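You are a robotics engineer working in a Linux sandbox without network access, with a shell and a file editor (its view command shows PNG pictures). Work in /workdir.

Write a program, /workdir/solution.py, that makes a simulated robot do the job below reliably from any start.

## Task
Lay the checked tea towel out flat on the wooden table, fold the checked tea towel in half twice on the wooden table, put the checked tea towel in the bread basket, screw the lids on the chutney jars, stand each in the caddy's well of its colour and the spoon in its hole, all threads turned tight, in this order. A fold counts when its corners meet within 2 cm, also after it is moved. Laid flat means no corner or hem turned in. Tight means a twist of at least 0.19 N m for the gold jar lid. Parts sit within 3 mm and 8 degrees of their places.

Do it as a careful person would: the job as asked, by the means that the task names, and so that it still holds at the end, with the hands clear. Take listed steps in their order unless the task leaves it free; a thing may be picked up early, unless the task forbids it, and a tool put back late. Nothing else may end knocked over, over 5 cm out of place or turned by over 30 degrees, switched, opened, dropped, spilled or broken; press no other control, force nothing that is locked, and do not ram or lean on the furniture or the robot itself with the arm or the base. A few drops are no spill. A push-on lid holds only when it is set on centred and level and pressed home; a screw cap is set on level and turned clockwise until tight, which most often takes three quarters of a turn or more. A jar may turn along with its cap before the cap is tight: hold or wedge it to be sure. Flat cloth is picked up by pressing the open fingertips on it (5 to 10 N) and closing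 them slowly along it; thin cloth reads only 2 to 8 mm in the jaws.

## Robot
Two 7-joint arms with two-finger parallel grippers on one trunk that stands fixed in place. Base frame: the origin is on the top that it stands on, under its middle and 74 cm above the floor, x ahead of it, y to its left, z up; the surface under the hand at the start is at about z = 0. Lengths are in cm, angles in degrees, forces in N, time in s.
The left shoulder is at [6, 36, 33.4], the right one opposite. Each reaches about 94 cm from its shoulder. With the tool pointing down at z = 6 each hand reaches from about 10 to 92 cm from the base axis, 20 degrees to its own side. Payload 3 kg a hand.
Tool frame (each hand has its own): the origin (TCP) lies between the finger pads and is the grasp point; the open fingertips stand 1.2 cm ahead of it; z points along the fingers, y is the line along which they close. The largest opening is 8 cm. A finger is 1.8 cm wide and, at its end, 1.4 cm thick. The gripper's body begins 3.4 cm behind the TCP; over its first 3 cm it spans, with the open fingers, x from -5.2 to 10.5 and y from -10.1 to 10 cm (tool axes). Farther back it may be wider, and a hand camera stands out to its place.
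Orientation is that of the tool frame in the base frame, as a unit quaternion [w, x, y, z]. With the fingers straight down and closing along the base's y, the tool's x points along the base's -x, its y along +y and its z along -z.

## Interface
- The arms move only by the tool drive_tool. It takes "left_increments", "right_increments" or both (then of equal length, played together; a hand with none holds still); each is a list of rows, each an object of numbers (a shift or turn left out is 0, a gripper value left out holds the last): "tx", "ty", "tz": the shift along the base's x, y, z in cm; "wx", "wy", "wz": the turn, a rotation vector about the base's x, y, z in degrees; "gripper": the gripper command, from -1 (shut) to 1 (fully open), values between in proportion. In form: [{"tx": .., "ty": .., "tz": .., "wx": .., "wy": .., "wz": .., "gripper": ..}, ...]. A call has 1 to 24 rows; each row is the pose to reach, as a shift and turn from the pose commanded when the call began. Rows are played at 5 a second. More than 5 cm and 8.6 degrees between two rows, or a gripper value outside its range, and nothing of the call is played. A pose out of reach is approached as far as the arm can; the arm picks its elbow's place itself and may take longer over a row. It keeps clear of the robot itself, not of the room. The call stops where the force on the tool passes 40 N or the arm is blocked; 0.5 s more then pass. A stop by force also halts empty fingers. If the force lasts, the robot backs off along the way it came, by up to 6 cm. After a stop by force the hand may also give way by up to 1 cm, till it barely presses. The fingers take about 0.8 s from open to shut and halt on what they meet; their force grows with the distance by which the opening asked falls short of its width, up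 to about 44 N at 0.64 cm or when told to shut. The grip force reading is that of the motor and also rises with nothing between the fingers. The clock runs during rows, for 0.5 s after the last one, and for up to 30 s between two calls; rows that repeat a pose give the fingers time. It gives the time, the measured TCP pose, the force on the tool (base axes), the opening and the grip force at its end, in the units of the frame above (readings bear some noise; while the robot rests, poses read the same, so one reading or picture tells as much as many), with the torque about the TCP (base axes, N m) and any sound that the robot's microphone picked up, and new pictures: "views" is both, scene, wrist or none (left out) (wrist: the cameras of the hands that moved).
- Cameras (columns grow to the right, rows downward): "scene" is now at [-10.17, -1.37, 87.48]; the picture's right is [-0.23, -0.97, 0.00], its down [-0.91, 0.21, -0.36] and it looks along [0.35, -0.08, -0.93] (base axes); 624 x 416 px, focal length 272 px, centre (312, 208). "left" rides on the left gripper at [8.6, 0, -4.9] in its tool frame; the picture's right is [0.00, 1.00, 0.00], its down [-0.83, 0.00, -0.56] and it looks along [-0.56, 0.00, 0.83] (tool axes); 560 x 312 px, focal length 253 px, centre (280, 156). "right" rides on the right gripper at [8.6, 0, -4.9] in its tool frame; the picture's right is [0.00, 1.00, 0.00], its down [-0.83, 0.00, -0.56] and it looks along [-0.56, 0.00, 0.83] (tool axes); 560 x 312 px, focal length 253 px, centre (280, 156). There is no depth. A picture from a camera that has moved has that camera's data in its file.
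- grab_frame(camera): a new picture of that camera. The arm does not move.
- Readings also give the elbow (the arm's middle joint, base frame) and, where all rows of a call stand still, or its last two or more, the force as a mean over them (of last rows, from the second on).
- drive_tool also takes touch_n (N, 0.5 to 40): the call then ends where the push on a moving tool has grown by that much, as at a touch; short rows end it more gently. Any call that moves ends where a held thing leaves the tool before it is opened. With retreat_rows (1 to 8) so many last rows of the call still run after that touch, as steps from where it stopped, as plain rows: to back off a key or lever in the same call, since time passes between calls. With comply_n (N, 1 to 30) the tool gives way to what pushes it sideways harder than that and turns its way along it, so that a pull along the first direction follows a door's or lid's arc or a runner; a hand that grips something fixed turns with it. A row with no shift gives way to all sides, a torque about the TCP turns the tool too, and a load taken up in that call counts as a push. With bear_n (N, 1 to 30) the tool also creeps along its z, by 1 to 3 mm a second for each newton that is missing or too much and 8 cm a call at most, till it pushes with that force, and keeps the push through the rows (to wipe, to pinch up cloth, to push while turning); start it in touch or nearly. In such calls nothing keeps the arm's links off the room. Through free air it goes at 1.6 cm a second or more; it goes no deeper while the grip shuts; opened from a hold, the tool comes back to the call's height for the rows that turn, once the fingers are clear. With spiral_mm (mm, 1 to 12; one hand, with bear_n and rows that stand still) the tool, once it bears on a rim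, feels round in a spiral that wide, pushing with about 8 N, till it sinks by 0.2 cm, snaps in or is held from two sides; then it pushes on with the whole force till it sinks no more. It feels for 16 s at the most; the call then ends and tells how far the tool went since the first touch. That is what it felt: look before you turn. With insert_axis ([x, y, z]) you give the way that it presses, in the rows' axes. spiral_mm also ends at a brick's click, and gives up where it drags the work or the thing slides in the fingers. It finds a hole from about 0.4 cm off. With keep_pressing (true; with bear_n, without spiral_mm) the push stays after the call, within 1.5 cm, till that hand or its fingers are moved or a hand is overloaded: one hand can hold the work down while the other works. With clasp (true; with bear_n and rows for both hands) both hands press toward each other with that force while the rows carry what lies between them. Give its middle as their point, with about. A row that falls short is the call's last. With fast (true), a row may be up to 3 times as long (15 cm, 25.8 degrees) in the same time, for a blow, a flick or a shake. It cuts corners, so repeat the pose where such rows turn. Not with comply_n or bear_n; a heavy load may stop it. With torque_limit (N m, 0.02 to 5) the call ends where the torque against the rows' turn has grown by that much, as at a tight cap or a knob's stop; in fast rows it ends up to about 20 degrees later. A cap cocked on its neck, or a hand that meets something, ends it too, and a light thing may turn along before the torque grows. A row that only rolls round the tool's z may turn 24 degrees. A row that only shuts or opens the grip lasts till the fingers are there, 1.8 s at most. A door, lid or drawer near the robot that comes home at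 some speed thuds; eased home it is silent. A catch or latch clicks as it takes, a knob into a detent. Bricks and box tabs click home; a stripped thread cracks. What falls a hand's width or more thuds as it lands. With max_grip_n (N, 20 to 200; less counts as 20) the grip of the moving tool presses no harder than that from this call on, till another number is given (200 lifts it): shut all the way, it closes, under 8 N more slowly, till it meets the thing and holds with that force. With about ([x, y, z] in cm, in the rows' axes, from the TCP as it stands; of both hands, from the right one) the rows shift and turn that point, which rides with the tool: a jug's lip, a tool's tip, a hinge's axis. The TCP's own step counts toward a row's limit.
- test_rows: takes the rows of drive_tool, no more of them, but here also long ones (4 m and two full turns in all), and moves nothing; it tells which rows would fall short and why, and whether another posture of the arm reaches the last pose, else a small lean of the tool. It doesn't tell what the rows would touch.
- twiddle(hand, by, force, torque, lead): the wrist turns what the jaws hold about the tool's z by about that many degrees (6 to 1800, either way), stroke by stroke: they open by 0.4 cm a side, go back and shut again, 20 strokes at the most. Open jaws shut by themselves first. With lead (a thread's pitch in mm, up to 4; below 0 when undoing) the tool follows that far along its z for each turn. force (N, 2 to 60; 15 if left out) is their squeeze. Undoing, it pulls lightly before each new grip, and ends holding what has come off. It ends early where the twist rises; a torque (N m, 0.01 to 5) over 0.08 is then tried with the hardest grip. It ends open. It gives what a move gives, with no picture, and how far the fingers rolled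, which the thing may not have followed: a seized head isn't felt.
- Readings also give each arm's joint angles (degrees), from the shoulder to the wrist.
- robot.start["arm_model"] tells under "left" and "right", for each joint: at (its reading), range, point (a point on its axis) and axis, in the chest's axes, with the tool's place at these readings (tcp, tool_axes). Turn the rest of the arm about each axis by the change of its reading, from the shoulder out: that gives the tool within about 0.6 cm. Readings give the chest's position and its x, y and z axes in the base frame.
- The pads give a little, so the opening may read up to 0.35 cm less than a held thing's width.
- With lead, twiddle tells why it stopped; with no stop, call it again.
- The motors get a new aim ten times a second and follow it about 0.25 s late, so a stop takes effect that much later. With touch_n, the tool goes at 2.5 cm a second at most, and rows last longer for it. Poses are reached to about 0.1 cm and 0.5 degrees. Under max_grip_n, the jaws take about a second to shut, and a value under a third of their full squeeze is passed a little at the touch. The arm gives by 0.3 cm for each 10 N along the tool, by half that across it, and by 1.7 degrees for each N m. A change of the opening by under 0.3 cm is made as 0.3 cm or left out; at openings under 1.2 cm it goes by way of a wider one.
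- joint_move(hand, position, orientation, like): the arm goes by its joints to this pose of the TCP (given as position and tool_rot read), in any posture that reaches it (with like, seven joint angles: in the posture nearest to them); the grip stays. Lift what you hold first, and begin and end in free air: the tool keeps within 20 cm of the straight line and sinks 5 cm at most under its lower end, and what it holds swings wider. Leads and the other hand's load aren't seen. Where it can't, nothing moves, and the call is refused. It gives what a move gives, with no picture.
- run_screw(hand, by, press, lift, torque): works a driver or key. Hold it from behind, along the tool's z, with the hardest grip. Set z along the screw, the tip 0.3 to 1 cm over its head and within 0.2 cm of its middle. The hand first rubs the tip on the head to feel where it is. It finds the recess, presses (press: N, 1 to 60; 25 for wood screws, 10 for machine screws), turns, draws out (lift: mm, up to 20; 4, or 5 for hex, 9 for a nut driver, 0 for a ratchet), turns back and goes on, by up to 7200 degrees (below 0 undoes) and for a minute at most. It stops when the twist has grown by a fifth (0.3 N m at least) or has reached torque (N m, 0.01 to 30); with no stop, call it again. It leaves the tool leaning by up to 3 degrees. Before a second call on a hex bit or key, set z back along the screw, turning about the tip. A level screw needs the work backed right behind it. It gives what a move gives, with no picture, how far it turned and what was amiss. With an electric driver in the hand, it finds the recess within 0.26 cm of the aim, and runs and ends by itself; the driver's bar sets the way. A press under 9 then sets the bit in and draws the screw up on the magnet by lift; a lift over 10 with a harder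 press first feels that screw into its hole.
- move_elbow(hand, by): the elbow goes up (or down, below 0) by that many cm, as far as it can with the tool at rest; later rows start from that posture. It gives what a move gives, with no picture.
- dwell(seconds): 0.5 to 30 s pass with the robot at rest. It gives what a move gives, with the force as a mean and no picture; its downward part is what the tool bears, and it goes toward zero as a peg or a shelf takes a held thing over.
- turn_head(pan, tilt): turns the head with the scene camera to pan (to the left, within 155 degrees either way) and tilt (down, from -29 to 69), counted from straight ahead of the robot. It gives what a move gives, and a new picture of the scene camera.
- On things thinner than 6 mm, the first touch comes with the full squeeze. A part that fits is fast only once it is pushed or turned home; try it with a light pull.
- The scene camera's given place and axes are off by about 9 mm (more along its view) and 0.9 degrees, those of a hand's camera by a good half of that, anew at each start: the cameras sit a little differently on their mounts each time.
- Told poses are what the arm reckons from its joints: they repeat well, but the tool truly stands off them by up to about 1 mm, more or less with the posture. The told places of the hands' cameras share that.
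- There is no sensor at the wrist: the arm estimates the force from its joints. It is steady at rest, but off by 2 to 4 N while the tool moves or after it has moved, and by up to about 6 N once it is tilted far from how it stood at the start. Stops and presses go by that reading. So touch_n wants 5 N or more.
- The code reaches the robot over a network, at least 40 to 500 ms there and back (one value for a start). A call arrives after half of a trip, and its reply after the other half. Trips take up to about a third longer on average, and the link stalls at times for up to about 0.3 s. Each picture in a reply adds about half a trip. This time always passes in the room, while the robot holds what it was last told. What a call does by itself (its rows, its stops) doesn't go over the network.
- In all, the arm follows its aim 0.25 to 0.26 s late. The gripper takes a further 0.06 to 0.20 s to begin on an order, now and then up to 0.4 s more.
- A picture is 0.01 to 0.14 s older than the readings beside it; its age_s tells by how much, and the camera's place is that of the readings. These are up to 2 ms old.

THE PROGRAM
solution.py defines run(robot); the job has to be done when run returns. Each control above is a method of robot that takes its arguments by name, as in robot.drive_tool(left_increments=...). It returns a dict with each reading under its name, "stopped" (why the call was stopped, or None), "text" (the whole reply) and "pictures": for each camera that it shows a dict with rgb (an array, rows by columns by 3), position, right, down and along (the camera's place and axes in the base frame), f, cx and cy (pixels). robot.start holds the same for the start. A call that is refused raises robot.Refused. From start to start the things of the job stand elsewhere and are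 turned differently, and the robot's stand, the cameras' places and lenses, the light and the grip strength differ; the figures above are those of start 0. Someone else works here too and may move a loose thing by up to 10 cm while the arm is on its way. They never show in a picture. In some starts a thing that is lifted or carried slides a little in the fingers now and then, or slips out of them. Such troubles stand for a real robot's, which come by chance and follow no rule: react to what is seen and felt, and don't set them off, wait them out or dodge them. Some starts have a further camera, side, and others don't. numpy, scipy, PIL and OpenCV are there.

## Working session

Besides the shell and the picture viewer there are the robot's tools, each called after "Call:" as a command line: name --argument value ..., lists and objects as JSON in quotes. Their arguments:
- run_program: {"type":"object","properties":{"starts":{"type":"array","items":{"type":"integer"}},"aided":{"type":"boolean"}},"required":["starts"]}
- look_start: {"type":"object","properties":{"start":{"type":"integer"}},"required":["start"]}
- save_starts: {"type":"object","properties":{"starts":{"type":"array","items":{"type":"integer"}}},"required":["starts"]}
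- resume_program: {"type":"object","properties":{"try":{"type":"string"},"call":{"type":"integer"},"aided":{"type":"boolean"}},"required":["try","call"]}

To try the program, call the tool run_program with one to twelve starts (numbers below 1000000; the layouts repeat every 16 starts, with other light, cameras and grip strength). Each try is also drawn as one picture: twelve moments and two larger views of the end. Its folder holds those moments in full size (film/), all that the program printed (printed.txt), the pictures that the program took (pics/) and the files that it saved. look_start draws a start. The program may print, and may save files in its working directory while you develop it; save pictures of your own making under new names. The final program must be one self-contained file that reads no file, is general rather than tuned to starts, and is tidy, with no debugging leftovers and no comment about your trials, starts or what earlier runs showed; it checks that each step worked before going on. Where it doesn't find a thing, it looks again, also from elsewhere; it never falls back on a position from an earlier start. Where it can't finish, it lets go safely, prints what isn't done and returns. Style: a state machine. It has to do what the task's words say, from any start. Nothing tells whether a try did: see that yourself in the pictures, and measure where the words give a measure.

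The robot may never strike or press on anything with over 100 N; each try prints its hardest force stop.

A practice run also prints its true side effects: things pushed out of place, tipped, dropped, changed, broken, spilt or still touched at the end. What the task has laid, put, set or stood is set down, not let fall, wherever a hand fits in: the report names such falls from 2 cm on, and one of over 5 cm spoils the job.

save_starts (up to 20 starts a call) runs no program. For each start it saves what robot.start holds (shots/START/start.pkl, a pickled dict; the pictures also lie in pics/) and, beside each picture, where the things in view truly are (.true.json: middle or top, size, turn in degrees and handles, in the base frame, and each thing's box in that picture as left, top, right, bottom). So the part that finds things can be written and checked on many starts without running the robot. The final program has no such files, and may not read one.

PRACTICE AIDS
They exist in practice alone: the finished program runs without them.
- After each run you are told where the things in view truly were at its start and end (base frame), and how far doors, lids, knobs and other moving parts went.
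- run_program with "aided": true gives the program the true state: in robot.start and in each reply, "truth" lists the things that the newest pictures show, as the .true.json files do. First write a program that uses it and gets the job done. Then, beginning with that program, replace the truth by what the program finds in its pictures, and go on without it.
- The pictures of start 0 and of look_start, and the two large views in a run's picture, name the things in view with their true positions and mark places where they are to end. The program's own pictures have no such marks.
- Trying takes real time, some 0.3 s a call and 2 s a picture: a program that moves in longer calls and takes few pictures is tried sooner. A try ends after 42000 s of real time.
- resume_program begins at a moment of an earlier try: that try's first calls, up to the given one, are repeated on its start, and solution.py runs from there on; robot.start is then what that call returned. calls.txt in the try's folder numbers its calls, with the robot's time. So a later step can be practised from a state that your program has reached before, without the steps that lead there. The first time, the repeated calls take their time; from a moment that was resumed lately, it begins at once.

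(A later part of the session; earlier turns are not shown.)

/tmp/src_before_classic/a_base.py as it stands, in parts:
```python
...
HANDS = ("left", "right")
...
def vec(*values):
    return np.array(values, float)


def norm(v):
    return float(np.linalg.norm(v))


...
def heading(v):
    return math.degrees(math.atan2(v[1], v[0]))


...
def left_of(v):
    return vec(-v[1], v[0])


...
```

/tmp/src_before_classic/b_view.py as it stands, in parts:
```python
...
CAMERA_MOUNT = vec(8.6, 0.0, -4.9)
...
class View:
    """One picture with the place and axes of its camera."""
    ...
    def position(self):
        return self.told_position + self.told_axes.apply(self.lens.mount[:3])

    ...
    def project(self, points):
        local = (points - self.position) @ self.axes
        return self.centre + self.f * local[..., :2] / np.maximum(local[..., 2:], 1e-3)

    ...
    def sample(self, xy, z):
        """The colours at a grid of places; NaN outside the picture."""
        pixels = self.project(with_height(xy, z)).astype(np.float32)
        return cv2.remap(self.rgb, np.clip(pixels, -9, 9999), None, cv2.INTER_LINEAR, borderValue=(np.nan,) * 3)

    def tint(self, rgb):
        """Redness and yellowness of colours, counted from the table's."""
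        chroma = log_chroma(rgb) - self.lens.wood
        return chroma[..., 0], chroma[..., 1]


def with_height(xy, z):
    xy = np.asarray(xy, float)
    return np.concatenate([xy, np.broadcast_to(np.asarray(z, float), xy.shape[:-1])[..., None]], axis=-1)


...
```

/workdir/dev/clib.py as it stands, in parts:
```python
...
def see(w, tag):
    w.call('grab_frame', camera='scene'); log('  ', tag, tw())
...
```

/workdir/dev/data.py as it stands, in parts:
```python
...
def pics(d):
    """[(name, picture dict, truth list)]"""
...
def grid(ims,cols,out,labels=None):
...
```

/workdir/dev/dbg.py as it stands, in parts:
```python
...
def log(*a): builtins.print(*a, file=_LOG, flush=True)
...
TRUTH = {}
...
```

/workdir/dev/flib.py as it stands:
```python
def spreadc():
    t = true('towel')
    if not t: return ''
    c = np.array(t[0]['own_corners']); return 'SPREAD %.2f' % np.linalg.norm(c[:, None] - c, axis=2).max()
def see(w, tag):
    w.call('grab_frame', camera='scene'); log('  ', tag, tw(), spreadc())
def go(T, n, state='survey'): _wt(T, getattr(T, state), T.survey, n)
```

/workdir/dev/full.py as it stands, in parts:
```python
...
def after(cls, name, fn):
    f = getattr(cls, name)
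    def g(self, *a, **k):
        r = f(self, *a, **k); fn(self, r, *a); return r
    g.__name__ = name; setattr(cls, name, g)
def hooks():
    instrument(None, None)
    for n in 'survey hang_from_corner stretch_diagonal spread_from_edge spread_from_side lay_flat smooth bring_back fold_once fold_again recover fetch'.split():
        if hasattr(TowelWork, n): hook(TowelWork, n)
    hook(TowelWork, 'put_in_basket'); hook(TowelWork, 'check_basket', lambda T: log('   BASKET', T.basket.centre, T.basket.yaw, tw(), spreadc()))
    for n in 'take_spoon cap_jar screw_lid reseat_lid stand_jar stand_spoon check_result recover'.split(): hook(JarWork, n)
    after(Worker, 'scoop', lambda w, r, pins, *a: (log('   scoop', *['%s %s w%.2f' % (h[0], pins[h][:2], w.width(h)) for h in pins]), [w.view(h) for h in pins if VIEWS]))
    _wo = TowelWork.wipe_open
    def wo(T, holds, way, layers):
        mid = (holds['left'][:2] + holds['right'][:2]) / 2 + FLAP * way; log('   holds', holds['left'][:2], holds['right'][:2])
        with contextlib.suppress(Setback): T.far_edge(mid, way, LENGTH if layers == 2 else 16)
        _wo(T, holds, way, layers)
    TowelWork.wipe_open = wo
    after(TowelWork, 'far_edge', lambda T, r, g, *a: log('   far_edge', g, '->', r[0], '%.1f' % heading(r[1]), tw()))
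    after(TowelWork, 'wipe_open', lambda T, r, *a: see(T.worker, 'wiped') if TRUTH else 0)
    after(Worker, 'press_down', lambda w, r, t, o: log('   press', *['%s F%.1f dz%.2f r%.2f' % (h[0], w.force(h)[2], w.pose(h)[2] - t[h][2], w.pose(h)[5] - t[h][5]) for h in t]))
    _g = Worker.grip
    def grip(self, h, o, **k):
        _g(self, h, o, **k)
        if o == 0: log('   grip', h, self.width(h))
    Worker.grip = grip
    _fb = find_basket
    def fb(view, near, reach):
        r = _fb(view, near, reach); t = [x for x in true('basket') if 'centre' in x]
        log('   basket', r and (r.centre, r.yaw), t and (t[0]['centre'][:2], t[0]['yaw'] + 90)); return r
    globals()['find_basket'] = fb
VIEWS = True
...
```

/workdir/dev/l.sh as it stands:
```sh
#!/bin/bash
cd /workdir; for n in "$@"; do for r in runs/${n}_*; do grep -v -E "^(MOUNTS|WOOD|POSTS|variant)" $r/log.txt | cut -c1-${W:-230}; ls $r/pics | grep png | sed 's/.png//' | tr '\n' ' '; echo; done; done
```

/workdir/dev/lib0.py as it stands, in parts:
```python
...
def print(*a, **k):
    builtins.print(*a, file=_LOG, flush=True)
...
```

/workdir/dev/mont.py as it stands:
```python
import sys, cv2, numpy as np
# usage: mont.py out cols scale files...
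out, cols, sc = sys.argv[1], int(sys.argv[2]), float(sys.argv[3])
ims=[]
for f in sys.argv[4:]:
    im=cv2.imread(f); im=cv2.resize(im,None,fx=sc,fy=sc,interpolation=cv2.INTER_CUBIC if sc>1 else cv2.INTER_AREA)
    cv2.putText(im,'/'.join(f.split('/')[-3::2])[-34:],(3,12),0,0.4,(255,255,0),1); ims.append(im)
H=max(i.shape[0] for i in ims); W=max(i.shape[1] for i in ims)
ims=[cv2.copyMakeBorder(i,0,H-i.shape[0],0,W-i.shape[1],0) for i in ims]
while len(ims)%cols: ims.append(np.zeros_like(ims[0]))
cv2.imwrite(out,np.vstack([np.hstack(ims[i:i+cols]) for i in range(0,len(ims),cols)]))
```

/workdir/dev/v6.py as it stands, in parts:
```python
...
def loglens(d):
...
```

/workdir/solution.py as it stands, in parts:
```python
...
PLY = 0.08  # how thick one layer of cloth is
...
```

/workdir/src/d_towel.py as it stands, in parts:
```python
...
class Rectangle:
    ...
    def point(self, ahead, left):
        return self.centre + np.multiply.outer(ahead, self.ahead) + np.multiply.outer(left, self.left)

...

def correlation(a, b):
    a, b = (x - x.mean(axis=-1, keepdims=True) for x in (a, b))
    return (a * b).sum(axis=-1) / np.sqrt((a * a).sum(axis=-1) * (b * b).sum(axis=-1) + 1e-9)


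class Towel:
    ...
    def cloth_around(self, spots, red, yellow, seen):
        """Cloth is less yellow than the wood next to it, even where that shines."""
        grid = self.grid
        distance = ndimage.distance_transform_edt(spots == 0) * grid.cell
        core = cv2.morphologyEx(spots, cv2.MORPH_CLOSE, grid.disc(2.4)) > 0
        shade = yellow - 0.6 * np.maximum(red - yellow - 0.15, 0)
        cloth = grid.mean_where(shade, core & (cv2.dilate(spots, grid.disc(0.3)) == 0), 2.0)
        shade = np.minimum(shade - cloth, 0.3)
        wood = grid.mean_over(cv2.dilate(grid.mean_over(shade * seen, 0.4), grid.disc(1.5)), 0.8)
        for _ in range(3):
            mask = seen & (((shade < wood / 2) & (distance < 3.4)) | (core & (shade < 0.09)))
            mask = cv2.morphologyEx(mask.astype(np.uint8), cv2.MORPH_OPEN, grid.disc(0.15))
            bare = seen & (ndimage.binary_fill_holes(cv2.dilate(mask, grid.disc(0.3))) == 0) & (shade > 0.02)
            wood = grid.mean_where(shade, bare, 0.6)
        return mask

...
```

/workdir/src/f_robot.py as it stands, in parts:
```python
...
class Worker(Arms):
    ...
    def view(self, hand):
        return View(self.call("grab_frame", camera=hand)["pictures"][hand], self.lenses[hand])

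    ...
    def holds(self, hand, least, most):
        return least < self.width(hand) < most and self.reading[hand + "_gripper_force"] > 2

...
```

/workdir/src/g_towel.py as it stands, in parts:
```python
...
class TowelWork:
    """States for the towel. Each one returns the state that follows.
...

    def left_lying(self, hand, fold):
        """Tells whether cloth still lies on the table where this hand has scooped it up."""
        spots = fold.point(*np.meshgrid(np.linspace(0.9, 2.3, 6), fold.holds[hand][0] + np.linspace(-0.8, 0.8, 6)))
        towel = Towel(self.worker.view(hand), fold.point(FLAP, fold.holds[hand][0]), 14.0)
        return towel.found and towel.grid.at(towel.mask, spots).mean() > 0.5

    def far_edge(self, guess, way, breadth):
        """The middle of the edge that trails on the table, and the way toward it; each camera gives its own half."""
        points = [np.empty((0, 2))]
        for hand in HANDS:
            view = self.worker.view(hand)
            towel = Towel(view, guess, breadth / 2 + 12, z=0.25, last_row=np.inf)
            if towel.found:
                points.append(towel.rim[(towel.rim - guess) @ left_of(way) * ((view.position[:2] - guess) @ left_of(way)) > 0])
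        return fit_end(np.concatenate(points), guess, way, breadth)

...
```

```bash
cd /workdir && cat dev/v6.py dev/data.py dev/env.py; grep -n "scoop" runs/114_start*/log.txt | cut -c1-200; sed -n 280,400p src/h_jars.py
```

```text
# usage: v6.py cols run[:a-b,c]... : maps of towel pictures using logged mounts
exec(open('/workdir/dev/v4.py').read().split("if __name__")[0])
import sys,warnings; warnings.simplefilter('ignore')
def loglens(d):
    L={h:Lens() for h in HANDS}
    for line in open('runs/%s/log.txt'%d):
        k,_,v=line.partition(' ')
        if k=='MOUNTS':
            for l,m in zip(L.values(),eval(v)): l.mount=np.array(m)
        if k=='WOOD':
            for l,m in zip(L.values(),eval(v)): l.wood=np.array(m)
    return L
if __name__=='__main__':
  ims=[];lab=[]
  for d in sys.argv[2:]:
    d,*sel=d.split(':'); P=pics('runs/'+d); L=loglens(d)
    for n,p,t in P:
        k=int(n.split('_')[0])
        if 'scene' in n or (sel and not any(int(a.split('-')[0])<=k<=int(a.split('-')[-1]) for a in sel[0].split(','))) or (not sel and k<56): continue
        if not sel and p['position'][2]<25: continue
        v=View(p,L[n.split('_')[1]]); c=v.ground(vec(280,115),0); tw=tt(t or [],'towel')
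        lo,hi=((34,0),(80,52)) if c[1]>0 else (c-(23,26),c+(23,26))
        T=Towel(v,(vec(*lo)+hi)/2); ims.append(draw(v,T,lo,hi,.17,tw[0]['own_corners'] if tw else None,.5)); lab.append(d[:3]+'/'+d[9:]+' '+n)
  grid(ims,int(sys.argv[1]),'/tmp/m.png',lab)
import json,pickle,glob,os,re,numpy as np,cv2
def pics(d):
    """[(name, picture dict, truth list)]"""
    times={int(l.split()[0]):float(l.split()[1]) for l in open(d+'/calls.txt') if l[0].isdigit()}
    T=pickle.load(open(d+'/truth.pkl','rb')) if os.path.exists(d+'/truth.pkl') else None
    out=[]
    for f in sorted(glob.glob(d+'/pics/*.png')):
        n=os.path.basename(f)[:-4]; k=int(n.split('_')[0])
        if k==0: continue
        j=json.load(open(f[:-4]+'.json')); j['rgb']=cv2.imread(f)[...,::-1].copy()
        out.append([n,j,None,k])
    if T:
        G=[t[1] for t in T if t[0] is None]
        if len(G)==len(out)-1 and len(out)>10: G.insert(10,G[9])
        for o,g in zip(out,G): o[2]=g
    return [o[:3] for o in out]
def grid(ims,cols,out,labels=None):
    h=max(i.shape[0] for i in ims); w=max(i.shape[1] for i in ims); R=(len(ims)+cols-1)//cols
    M=np.zeros((R*h,cols*w,3),np.uint8)
    for k,i in enumerate(ims):
        if i.ndim==2: i=np.dstack([i]*3)
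        i=np.ascontiguousarray(np.clip(i,0,255).astype(np.uint8)[...,::-1])
        if labels: cv2.putText(i,str(labels[k]),(2,11),0,.4,(255,255,0))
        M[k//cols*h:k//cols*h+i.shape[0],k%cols*w:k%cols*w+i.shape[1]]=i
    cv2.imwrite(out,M)
import sys,glob; sys.path.insert(0,'/workdir/dev')
from data import pics,grid
for _f in sorted(glob.glob('/workdir/src/[a-y]_*.py')): exec(compile(open(_f).read(),_f,'exec'))
np.set_printoptions(precision=2,suppress=True,linewidth=200)
def tt(T,name): return [t for t in T if name in t['name'] and 'centre' in t]
runs/114_start0/log.txt:75:   scoop l [47.75 48.21] w0.13 r [47.87 12.21] w0.00
runs/114_start0/log.txt:84:   scoop l [47.26 48.22] w0.19 r [47.46 12.22] w0.26
runs/114_start0/log.txt:103:   scoop l [60.28 17.06] w0.67 r [47.68 17.31] w0.42
runs/114_start1/log.txt:76:   scoop l [46.95 48.18] w0.29 r [47.76 12.19] w0.24
runs/114_start1/log.txt:91:   scoop l [60.09 17.11] w0.39 r [47.49 17.02] w0.44
runs/114_start1/log.txt:102:   scoop r [55.55 18.75] w0.22
runs/114_start10/log.txt:46:   scoop l [47.7  47.88] w0.24 r [47.73 11.88] w0.24
runs/114_start10/log.txt:61:   scoop l [60.26 17.18] w0.43 r [47.66 17.47] w0.46
runs/114_start11/log.txt:43:   scoop l [48.1  48.08] w0.25 r [48.01 12.08] w0.25
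runs/114_start11/log.txt:57:   scoop l [60.53 17.2 ] w0.25 r [47.94 17.79] w0.32
runs/114_start11/log.txt:68:   scoop r [52.66 17.91] w0.22
runs/114_start12/log.txt:55:   scoop l [47.38 47.98] w0.24 r [47.59 11.98] w0.24
runs/114_start3/log.txt:39:   scoop l [47.99 48.61] w0.25 r [47.72 12.61] w0.22
runs/114_start3/log.txt:58:   scoop l [60.31 17.26] w0.31 r [47.71 17.28] w0.34
runs/114_start3/log.txt:69:   scoop r [52.38 19.15] w0.28
runs/114_start6/log.txt:41:   scoop l [48.34 48.21] w0.24 r [48.1  12.21] w0.24
runs/114_start6/log.txt:57:   scoop l [60.42 17.19] w0.24 r [47.84 17.78] w0.42
runs/114_start6/log.txt:72:   scoop r [52.92 18.04] w0.39
runs/114_start7/log.txt:37:   scoop l [47.67 48.28] w0.24 r [47.6  12.28] w0.24
runs/114_start7/log.txt:52:   scoop l [60.35 17.09] w0.24 r [47.75 17.3 ] w0.42
runs/114_start7/log.txt:62:   scoop r [52.84 17.3 ] w0.20
runs/114_start8/log.txt:89:   scoop l [48.82 47.54] w0.18 r [47.92 11.55] w0.18
runs/114_start8/log.txt:103:   scoop l [60.47 17.46] w0.18 r [47.91 16.51] w0.24
runs/114_start8/log.txt:113:   scoop l [60.03 17.45] w0.24 r [47.45 16.7 ] w0.27
runs/114_start8/log.txt:125:   scoop r [52.86 17.43] w0.39
        worker, jar = self.worker, self.find_jar(over=11)
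        for _ in range(3):
            worker.travel("right", pose(jar, 9.3, mid_yaw("right", jar) - 110), over=9.3, opening=3.6)
            worker.feel_down("right", CLOSED_JAR_HEIGHT + FINGERTIP - 0.5, step=0.4)
            self.turn_lid(jar, 200)
            self.ease_off()
        self.lids = [(self.find_jar(over=11), TRAY_FLOOR + JAR_HEIGHT + 0.7)]
        self.stage[self.colour] = OPEN
        return self.cap_jar

    def stand_jar(self):
        worker = self.worker
        self.find_caddy("right")
        jar, well = self.find_jar(over=11), self.caddy.wells[self.colour]
        posts, z = self.posts(jar), TRAY_FLOOR + CLOSED_JAR_HEIGHT - 1.0
        across = nearest_turn(self.caddy.yaw + 90, 160, 180)
        yaws = sorted(np.arange(across - 180, across + 41, 10), key=lambda yaw: abs(yaw - across) / 300 - min(
            0.8, clearance(pose(jar, z, yaw), LID_OPENING, posts)))
        worker.travel("right", [pose(jar, z + 4, yaw) for yaw in yaws], over=z + 4, opening=LID_OPENING)
        if worker.feel_down("right", z, step=1.0) > z + 0.4:
            raise Setback("the fingers did not get down beside the jar")
        self.close_on("jar")

        seated = self.taken_at[2] - TRAY_FLOOR + WELL_FLOOR
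        path = self.way_to_well(jar, well, seated + 3.3, across)
        worker.lift("right", path[0][2], step=1.5)
        worker.move(right=path, step=2.5)
        if worker.feel_down("right", seated - 0.7, step=0.4) > seated + 0.3:
            worker.feel_down("right", seated - 0.7, step=0.3, force=9)
        if worker.pose("right")[2] > seated + 1.2:
            raise Setback("the jar did not slide into its well")
        worker.move(right=shifted(worker.pose("right"), z=0.1))
        self.let_go(12)
        view = worker.look_down("right", well, 21, over=12)
        if find_lid(view, well, WELL_FLOOR + CLOSED_JAR_HEIGHT, reach=1.0) is None:
            self.jars[self.colour] = well
            raise Setback("the jar does not stand in its well")
        self.stage[self.colour] = STOOD
        return self.choose_step

    def way_to_well(self, jar, well, z, across):
        """Poses that carry a jar low round the other jar, or else over it."""
        other = next(xy for colour, xy in self.jars.items() if colour != self.colour)
        side = toward(self.caddy.yaw) * math.copysign(1, (jar - well) @ toward(self.caddy.yaw))
        for corners in ([well + 7 * side], [jar - 7 * side, well + 7 * side]):
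            points = [jar] + corners + [well]
            line = np.concatenate([np.linspace(a, b, 20) for a, b in zip(points, points[1:])])
            if np.linalg.norm(line - other, axis=1).min() > 2 * LID_RADIUS + 1.0:
                break
        else:
            points, z = [jar, well], z + 3.6
        return [pose(jar, z, self.taken_at[3])] + [pose(xy, z, across) for xy in points[1:]]

    def stand_spoon(self):
        worker = self.worker
        worker.park("right")
        seated, depth = SPOON_GRIP_HEIGHT - TRAY_FLOOR + WELL_FLOOR, CADDY_TOP - WELL_FLOOR
        worker.travel("left", pose((38, 20), 17, -90, SPOON_LEAN), over=14, step=3.0)
        yaws = sorted(range(-150, -45, 3), key=lambda yaw: abs(yaw - self.caddy.yaw - self.spoon_turn))
        yaw = next((yaw for yaw in yaws if worker.reaches("left", [
            view_pose(self.caddy.hole, 25.5, yaw, SPOON_LEAN), pose(self.caddy.hole, seated, yaw, SPOON_LEAN)])), None)
        if yaw is None:
            raise Setback("the spoon's hole is out of reach")

        def hole_in(view):
            caddy = self.caddy_in(view, find_lids(view, BENCH, 30))
            self.caddy = caddy or self.caddy
            return caddy and (caddy.hole, find_hole(view, caddy.hole, CADDY_TOP - 0.1))

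        for height in (34, 25.5):
            worker.travel("left", view_pose(self.caddy.hole, height, yaw, SPOON_LEAN), over=16, step=3.0)
            found = hole_in(worker.view("left"))
        if found is None:
            raise Setback("the caddy is not to be seen")
        hole = found[0] if found[1] is None else (found[0] + found[1]) / 2
        aim = hole - self.spoon_tip[0] * toward(yaw) - self.spoon_tip[1] * toward(yaw + 90)

        worker.move(left=[pose(aim, seated + 8, yaw, SPOON_LEAN)], step=2.5)
        highest = 0.0
        for shift in [np.zeros(2)] + [r * toward(yaw + a) for r in (0.3, 0.6) for a in (0, 180, 90, 270, 45, 225)]:
            worker.move(left=pose(aim + shift, max(highest, seated + depth + 0.8) + 0.7, yaw, SPOON_LEAN), step=2.0)
            z = worker.feel_down("left", seated - 0.5, step=0.3)
            highest = max(highest, z)
            if z < max(seated + 1.0, highest - 1.2):
                break
            worker.lift("left", z + 1.0)
        else:
            worker.lift("left", 17)
            raise Setback("the spoon did not find its hole")
        worker.grip("left", 3.0)
        self.spoon_tip, self.spoon_stood = None, True
        away = backed_off(worker.pose("left"), 4.5)
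        worker.move(left=[away, at_height(away, SPOON_TOP + 4)], step=2.0)
        return self.check_result

    def check_result(self):
        self.find_caddy("left")
        view = self.worker.look_down("left", self.caddy.hole + 2.0 * toward(self.caddy.yaw), 28, over=17)
        self.spoon_stood = spoon_stands(view, self.caddy.hole)
        if not self.spoon_stood:
            raise Setback("the spoon does not stand in its hole")
        return None

    def recover(self):
        """Puts back what the right hand still holds, and gets it clear."""
        worker = self.worker
        if self.taken_at is not None and worker.holds("right", 4.5, 5.7):
            worker.travel("right", shifted(self.taken_at, z=2.5), over=self.taken_at[2] + 7, step=2.5)
            worker.feel_down("right", self.taken_at[2] - 1.0, step=0.4)
        if worker.pose("right")[2] < 12:
            self.let_go(12)
        self.taken_at = None


def backed_off(p, distance):
    """The pose that lies this far back along the fingers."""
    return np.r_[p[:3] - distance * rotation(p).apply([0, 0, 1]), p[3:]]
```

```bash
cd /workdir && cat > dev/v10.py <<'EOF'
exec(open('/workdir/dev/v6.py').read().split("if __name__=='__main__':\n  ims")[0])
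ims=[];lab=[]
for d in sys.argv[1:]:
    P=pics('runs/'+d); L=loglens(d)
    S=[l.split('scoop')[1] for l in open('runs/%s/log.txt'%d) if 'scoop l' in l or 'scoop r' in l]
    for s in S:
        m=re.findall(r'([lr]) \[\s*(\S+)\s+(\S+?)\s*\] w(\S+)',s)
        for h,x,y,w in m:
            h={'l':'left','r':'right'}[h]; pin=vec(float(x),float(y))
            if len(m)==1 and pin[0]>50 and pin[0]<57: continue
            way=vec(1,0) if (pin[1]>40 or pin[1]<14) else vec(0,1)
            for n,p,t in P:
                if h not in n: continue
                v=View(p,L[h]); 
                if v.position[2]>12: continue
                tcp=v.told_position-Rotation.from_matrix(np.array([[0,1,0],[-.83,0,-.56],[-.56,0,.83]]).T@np.eye(3)).inv().inv().apply([0,0,0])
                R=v.told_axes.as_matrix()@np.array([[0,1,0],[-.829,0,-.559],[-.559,0,.829]])
                tcp=v.told_position-R@CAMERA_MOUNT
                if norm(tcp[:2]-pin)>0.75 or abs(tcp[2]-3.5)>.4: continue
                a,b=np.meshgrid(np.linspace(-3.4,-2.0,6),np.linspace(-.8,.8,6))
                spots=pin+a[...,None]*way+b[...,None]*left_of(way)
                red,yel=v.tint(v.sample(spots,.1))
                a,b=np.meshgrid(np.linspace(-7.4,-6.0,6),np.linspace(-.8,.8,6))
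                r0,y0=v.tint(v.sample(pin+a[...,None]*way+b[...,None]*left_of(way),.1))
                print(d[9:],n,'F',1 if way[0] else 2,'w',w,'red %.2f %.2f yel %.2f %.2f | wood %.2f %.2f'%(red.min(),red.max(),yel.min(),yel.max(),np.median(r0),np.median(y0)),'share %.2f'%(((red-np.median(r0))-(yel-np.median(y0))>.2)|(yel-np.median(y0)<-.12)).mean())
                im=v.rgb.copy()
                for q in v.project(with_height(spots,.1)).reshape(-1,2): cv2.circle(im,(int(q[0]),int(q[1])),1,(0,255,0),-1)
                ims.append(im[60:312,130:430]); lab.append(d[9:]+' '+n)
grid(ims,6,'/tmp/m.png',lab)
EOF
sed -i '1i import re' dev/v10.py; python3 dev/v10.py 114_start{0,1,10,11,3,6,7,8}
```

```text
0 382_left F 2 w 0.67 red -0.08 -0.04 yel -0.10 -0.05 | wood -0.03 -0.05 share 0.00
0 383_right F 2 w 0.42 red -0.10 -0.04 yel -0.16 -0.09 | wood -0.09 -0.14 share 0.00
1 325_left F 1 w 0.29 red -0.05 0.03 yel -0.09 0.03 | wood 0.02 -0.04 share 0.00
1 376_right F 2 w 0.44 red -0.12 -0.06 yel -0.22 -0.11 | wood -0.12 -0.18 share 0.00
10 221_left F 1 w 0.24 red -0.03 0.03 yel -0.05 0.02 | wood 0.04 0.05 share 0.00
10 272_left F 2 w 0.43 red -0.05 -0.02 yel -0.07 -0.03 | wood -0.02 -0.02 share 0.00
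10 273_right F 2 w 0.46 red -0.07 0.05 yel -0.11 0.03 | wood -0.04 -0.08 share 0.00
11 211_left F 1 w 0.25 red -0.01 0.05 yel -0.03 0.07 | wood 0.03 0.02 share 0.00
11 263_left F 2 w 0.25 red -0.08 -0.02 yel -0.12 -0.04 | wood -0.02 -0.05 share 0.00
11 264_right F 2 w 0.32 red -0.13 -0.01 yel -0.21 0.02 | wood -0.10 -0.18 share 0.00
3 203_left F 1 w 0.25 red -0.04 0.03 yel -0.08 0.04 | wood 0.04 0.05 share 0.03
3 264_left F 2 w 0.31 red -0.06 -0.02 yel -0.08 -0.03 | wood -0.03 -0.03 share 0.00
3 265_right F 2 w 0.34 red -0.08 -0.01 yel -0.10 0.02 | wood -0.06 -0.11 share 0.00
6 196_right F 1 w 0.24 red -0.03 0.04 yel -0.01 0.09 | wood 0.02 0.04 share 0.00
6 247_left F 2 w 0.24 red -0.26 -0.06 yel -0.32 -0.12 | wood -0.04 -0.05 share 0.94
6 248_right F 2 w 0.42 red -0.06 0.00 yel -0.02 0.08 | wood -0.09 -0.16 share 0.00
7 185_left F 1 w 0.24 red 0.01 0.05 yel -0.01 0.05 | wood 0.05 0.05 share 0.00
7 186_right F 1 w 0.24 red -0.04 0.05 yel -0.02 0.07 | wood 0.06 0.08 share 0.00
7 237_left F 2 w 0.24 red -0.26 0.02 yel -0.31 -0.01 | wood -0.03 -0.04 share 0.44
7 238_right F 2 w 0.42 red -0.15 -0.07 yel -0.22 -0.15 | wood -0.10 -0.14 share 0.00
8 368_left F 2 w 0.18 red -0.06 -0.02 yel -0.09 -0.03 | wood -0.02 -0.02 share 0.00
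8 394_left F 2 w 0.18 red -0.03 0.05 yel -0.03 0.07 | wood 0.01 0.00 share 0.00
8 369_right F 2 w 0.24 red -0.05 -0.01 yel -0.11 -0.02 | wood -0.05 -0.08 share 0.00
8 395_right F 2 w 0.24 red -0.05 -0.02 yel -0.12 -0.06 | wood -0.05 -0.10 share 0.00
8 394_left F 2 w 0.24 red -0.02 0.05 yel -0.03 0.09 | wood 0.01 0.01 share 0.00
8 395_right F 2 w 0.27 red -0.06 -0.01 yel -0.12 -0.05 | wood -0.05 -0.10 share 0.00
```

View /tmp/m.png

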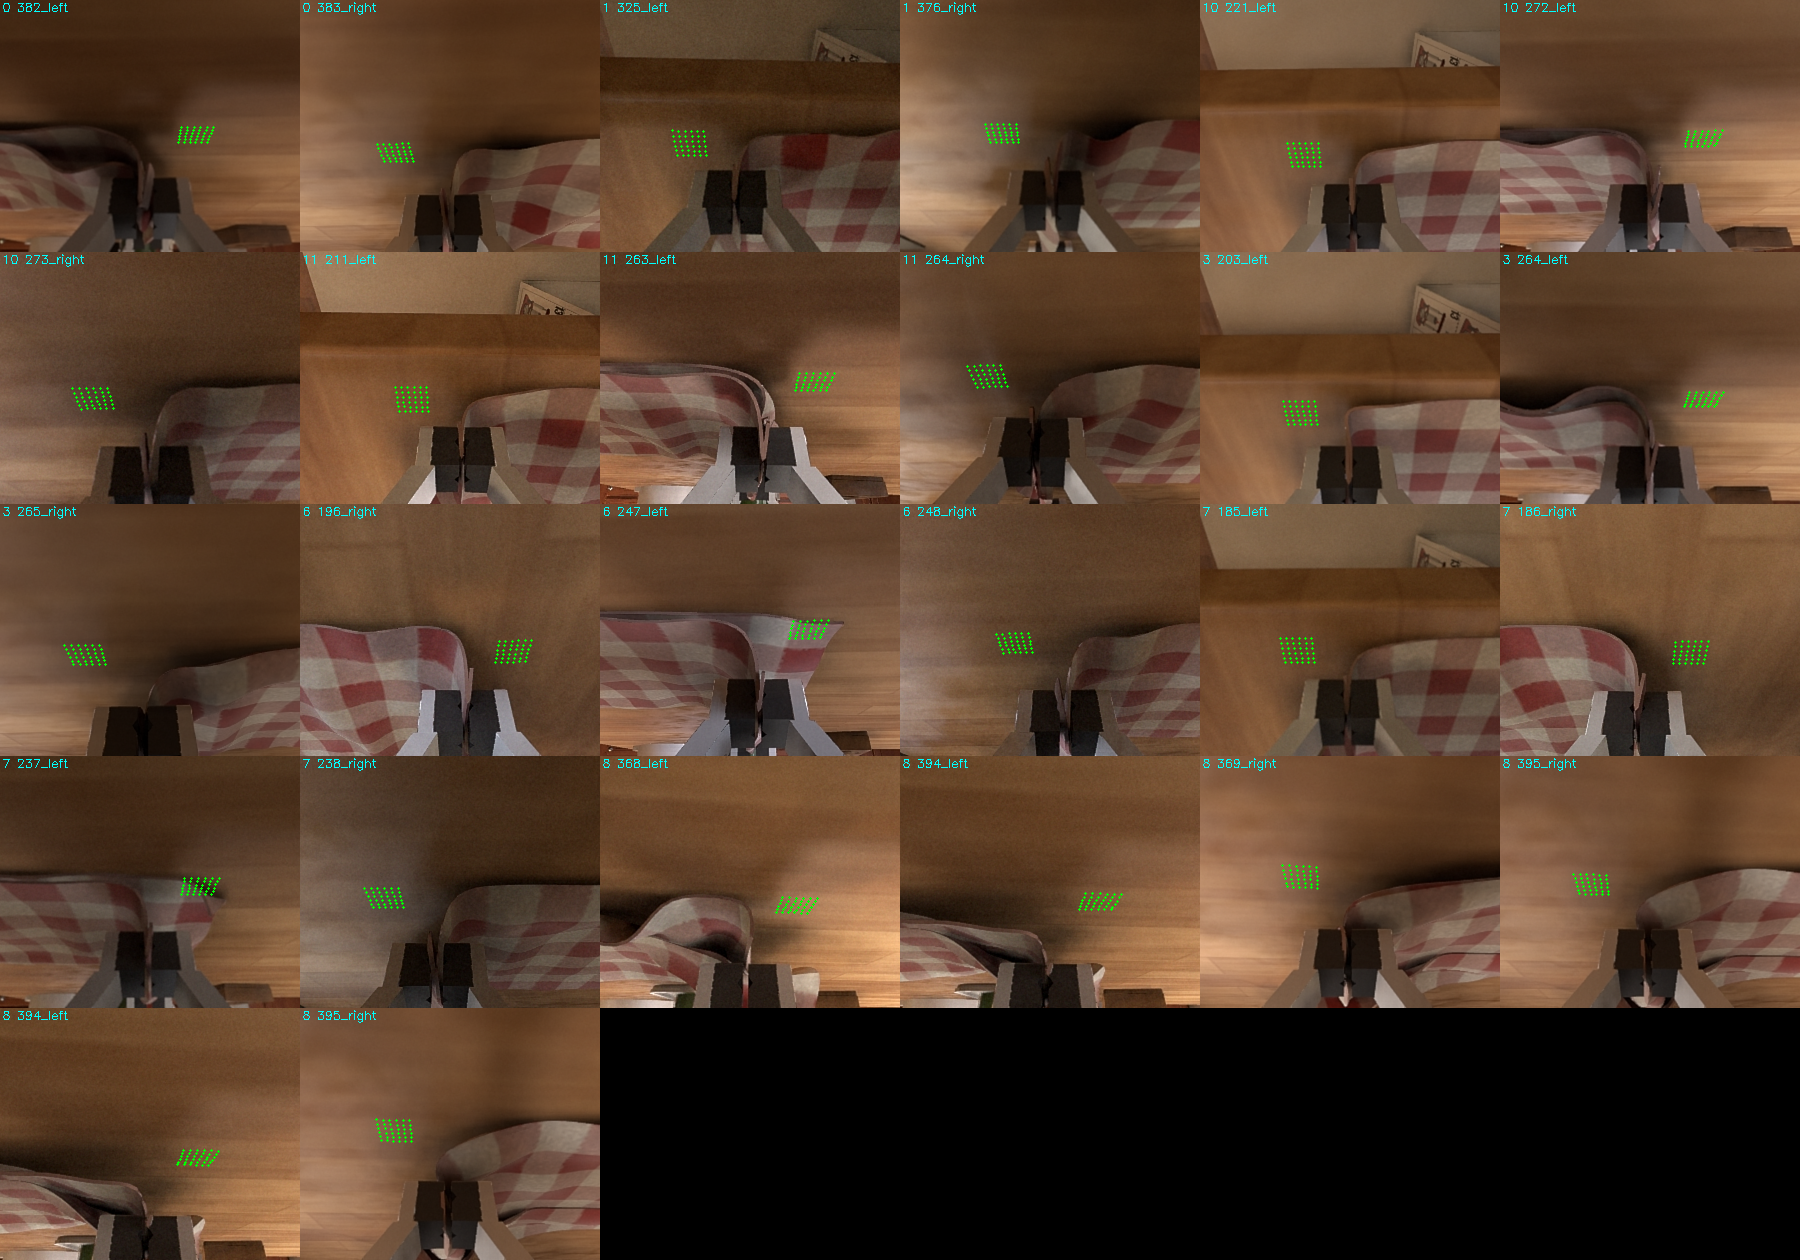

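```bash
cd /workdir && python3 - <<'EOF'
import re
p='src/g_towel.py'; s=open(p).read()
a=s.index('    def left_lying'); b=s.index('    def far_edge')
s=s[:a]+'''    def left_lying(self, hand, fold):
        """Tells whether cloth still lies on the table where this hand has scooped it up."""
        view, (along, left) = self.worker.view(hand), np.meshgrid(np.linspace(1.0, 2.4, 6), np.linspace(-0.8, 0.8, 6))
        inside, outside = (woodiness(*view.tint(view.sample(fold.point(along - back, left + fold.holds[hand][0]), PLY)))
                           for back in (0, 4))
        return np.mean(inside < np.median(outside) - 0.12) > 0.25

'''+s[b:]
open(p,'w').write(s)
p='src/d_towel.py'; s=open(p).read()
s=s.replace('''def correlation(a, b):''','''def woodiness(red, yellow):
    """A measure of colour that is lower for both the white and the red of the cloth than for the wood next to it."""
    return yellow - 0.6 * np.maximum(red - yellow - 0.15, 0)


def correlation(a, b):''')
s=s.replace('''        shade = yellow - 0.6 * np.maximum(red - yellow - 0.15, 0)
''','''        shade = woodiness(red, yellow)
''').replace('''"""Cloth is less yellow than the wood next to it, even where that shines."""''','''"""Tells cloth from the wood next to it, even where that shines."""''')
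open(p,'w').write(s)
p='dev/full.py'; s=open(p).read()
a=s.index('    _wo = TowelWork.wipe_open'); b=s.index("    after(TowelWork, 'far_edge'")
s=s[:a]+'''    _wo = TowelWork.wipe_open
    def wo(T, fold, layers):
        log('   fold origin', fold.origin, '%.1f' % heading(fold.way))
        if TRUTH: see(T.worker, 'low'); [T.worker.view(h) for h in HANDS if VIEWS]
        _wo(T, fold, layers)
    TowelWork.wipe_open = wo
    after(TowelWork, 'left_lying', lambda T, r, h, f: log('   left_lying', h, r) if r else 0)
'''+s[b:]
s=s.replace("[w.view(h) for h in pins if VIEWS]","[w.view(h) for h in pins if VIEWS and len(pins) == 1]")
open(p,'w').write(s)
p='dev/v10.py'; s=open(p).read()
s=s.replace("(((red-np.median(r0))-(yel-np.median(y0))>.2)|(yel-np.median(y0)<-.12)).mean())","(woodiness(red,yel)<np.median(woodiness(r0,y0))-.12).mean())").replace('linspace(-3.4,-2.0','linspace(-3.3,-1.9')
open(p,'w').write(s)
EOF
python3 dev/v10.py 114_start{0,1,10,11,3,6,7,8} | awk '{printf "%s/%s:%s ",$1,$2,$NF}'; echo
dev/build.sh dev/clib.py dev/flib.py src/z_main.py dev/full.py dev/r5.py; echo "114_start6 1 1 152 go(T,7)" > dev/resume.txt; echo 0 > dev/variant.txt
```

```text
0/382_left:0.00 0/383_right:0.00 1/325_left:0.00 1/376_right:0.00 10/221_left:0.00 10/272_left:0.00 10/273_right:0.00 11/211_left:0.00 11/263_left:0.00 11/264_right:0.00 3/203_left:0.06 3/264_left:0.00 3/265_right:0.00 6/196_right:0.00 6/247_left:0.97 6/248_right:0.00 7/185_left:0.00 7/186_right:0.00 7/237_left:0.53 7/238_right:0.00 8/368_left:0.00 8/394_left:0.00 8/369_right:0.00 8/395_right:0.00 8/394_left:0.00 8/395_right:0.00 
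```

Call:
resume_program --try "114_start6" --call 152 --aided true

```text
start 6: the program ran to its end; ended at 392 s after 77 calls; force stops 0; side effects: none; picture: runs/122_start6/film.png
truly, at the start (base frame, cm): checked tea towel middle [22.6, -24.2, 1.8], its own corners [[19.6, -16.6, 0.1], [14.1, -22.2, 2.0], [29.0, -35.4, 0.3], [36.9, -20.6, 0.1]], 31% lying open; wooden table top [36.9, -26.2, 0.0], turned -90.0 degrees; bread basket top [22.2, -57.5, 0.5], turned -87.0 degrees; wooden caddy middle [20.6, 4.2, 1.2], turned -80.0 degrees; cilantro chutney jar middle [31.3, 18.7, 3.0], turned -92.0 degrees; tomato chutney jar middle [23.5, 18.9, 3.0], turned -92.0 degrees; chutney spoon middle [19.5, 15.8, 6.3], turned -92.0 degrees; gold jar lid middle [15.7, 19.1, 1.1], turned -92.0 degrees; gold jar lid middle [7.9, 19.3, 1.1], turned -92.0 degrees; leaflet middle [63.0, -21.8, 13.3], turned -87.0 degrees; bread basket middle [22.2, -57.5, 2.0], turned -87.0 degrees
truly, at the end (base frame, cm): checked tea towel middle [55.2, 25.1, 0.5], its own corners [[64.7, 34.2, 0.1], [64.5, 33.0, 1.2], [63.0, 32.1, 0.1], [63.9, 31.6, 0.2]], 28% lying open; wooden table top [36.9, -26.2, 0.0], turned -90.0 degrees; bread basket top [22.2, -57.5, 0.5], turned -87.0 degrees; wooden caddy middle [20.6, 4.2, 1.2], turned -80.0 degrees; cilantro chutney jar middle [31.3, 18.7, 3.0], turned -92.0 degrees; tomato chutney jar middle [23.5, 18.9, 3.0], turned -92.0 degrees; chutney spoon middle [19.5, 15.8, 6.3], turned -92.0 degrees; gold jar lid middle [15.7, 19.1, 1.1], turned -92.0 degrees; gold jar lid middle [7.9, 19.3, 1.1], turned -92.0 degrees; bread basket middle [22.2, -57.5, 2.0], turned -87.0 degrees; leaflet middle [63.0, -21.8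, 13.3], turned -87.0 degrees
```

```bash
cd /workdir; dev/l.sh 122
```

```text
['114_start6', '1', '1', '152', 'go(T,7)']
survey  265.9 call 152
   look l True [59.67 29.61] 31.8x39.5 y-0.4 s0.53 e0.91 (74.9,9.5|0.87) (44.0,49.4|0.87) (43.9,9.8|0.86) (75.6,49.2|0.86) 
         open 0.99 top 1.0 [[44.0,10.2,0.1],[74.8,9.5,0.1],[75.1,48.8,0.1],[44.2,49.0,0.1]] 
fold_once  267.6 call 155
   press l F9.2 dz0.04 r0.22 r F8.2 dz-0.03 r-0.02
   scoop l [48.34 48.18] w0.24 r [48.11 12.18] w0.23
   far_edge [64.02 29.58] -> [64.22 29.04] -1.3 open 0.54 top 14.9 [[48.7,10.1,13.4],[63.6,9.4,0.1],[64.3,48.1,0.1],[49.0,48.8,13.0]]
   fold origin [64.22 29.04] -1.3
   low open 0.51 top 3.4 [[59.2,9.7,1.9],[63.6,9.4,0.1],[64.3,48.1,0.1],[60.1,48.3,1.8]] SPREAD 39.09
   wiped open 0.51 top 2.1 [[62.2,9.7,2.1],[63.6,9.1,0.1],[64.3,48.2,0.1],[64.7,48.1,1.4]] SPREAD 39.11
survey  320.9 call 186
   look l True [56.28 29.04] 15.9x40.1 y-2.2 s0.62 e0.92 (65.0,48.7|0.90) (63.7,8.8|0.88) (47.8,8.8|0.87) (49.5,49.8|0.85) 
         open 0.51 top 1.7 [[63.3,9.2,1.3],[63.5,9.1,0.1],[64.3,48.2,0.1],[64.7,48.1,1.4]] 
bring_back  325.1 call 189
survey  335.3 call 194
   look l True [54.78 33.09] 16.0x40.2 y-2.4 s1.08 e0.91 (62.0,12.7|0.88) (46.1,13.0|0.88) (48.2,54.2|0.84) (63.6,52.9|0.73) 
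         open 0.51 top 1.7 [[61.6,13.2,1.3],[61.9,13.0,0.1],[62.9,52.0,-0.4],[63.2,52.0,1.7]] 
fold_again  338.9 call 197
   press l F6.2 dz-0.04 r-0.25 r F8.7 dz-0.01 r-0.31
   scoop l [60.53 17.34] w0.57 r [47.94 17.87] w0.43
   far_edge [54.8  33.49] -> [56.68 33.34] 76.5 open 0.26 top 20.5 [[61.9,13.6,18.3],[61.7,13.7,17.8],[63.0,31.9,0.1],[63.6,31.4,1.3]]
   fold origin [56.68 33.34] 76.5
   low open 0.25 top 3.8 [[63.3,26.7,2.1],[63.2,26.9,1.6],[63.0,31.9,0.1],[63.7,31.4,1.1]] SPREAD 5.58
   wiped open 0.28 top 2.0 [[64.7,34.2,0.1],[64.5,33.0,1.2],[63.0,32.1,0.1],[63.9,31.6,0.2]] SPREAD 2.72
survey  378.0 call 221
   look l True [54.99 25.38] 16.6x21.1 y-9.3 s1.01 e0.73 (49.3,36.7|0.61) (61.7,13.9|0.61) 
         open 0.28 top 2.0 [[64.7,34.2,0.1],[64.5,33.0,1.2],[63.0,32.1,0.1],[63.9,31.6,0.2]] SPREAD 2.72
end call 229
184_left 187_left 194_left 199_left 200_right 203_left 204_right 207_scene 208_left 209_right 212_scene 224_left 233_left 240_left 246_left 247_right 250_left 251_right 253_scene 254_left 255_right 258_scene 266_left 
```

```bash
cd /workdir && cat dev/montr.py | head -30; cd runs/122_start6/pics; python3 - <<'EOF'
import cv2,numpy as np
fs='246_left 247_right 250_left 251_right 254_left 255_right'.split()
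ims=[cv2.imread(f+'.png') for f in fs]
M=np.vstack([np.hstack(ims[i:i+2]) for i in (0,2,4)])
cv2.imwrite('/tmp/a.png',M)
EOF
cd /workdir; python3 dev/v6.py 3 122_start6:224,240,266
```

```text
import sys,cv2,subprocess
fs=[]
for i,f in enumerate(sys.argv[4:]):
    im=cv2.imread(f)
    if 'scene' not in f: im=im[::-1,::-1]
    import os; d='/tmp/r/'+f.split('/')[-3]+'/pics'; os.makedirs(d,exist_ok=True); g=d+'/'+f.split('/')[-1]; cv2.imwrite(g,im); fs.append(g)
subprocess.run(['python3','/workdir/dev/mont.py']+sys.argv[1:4]+fs)
```

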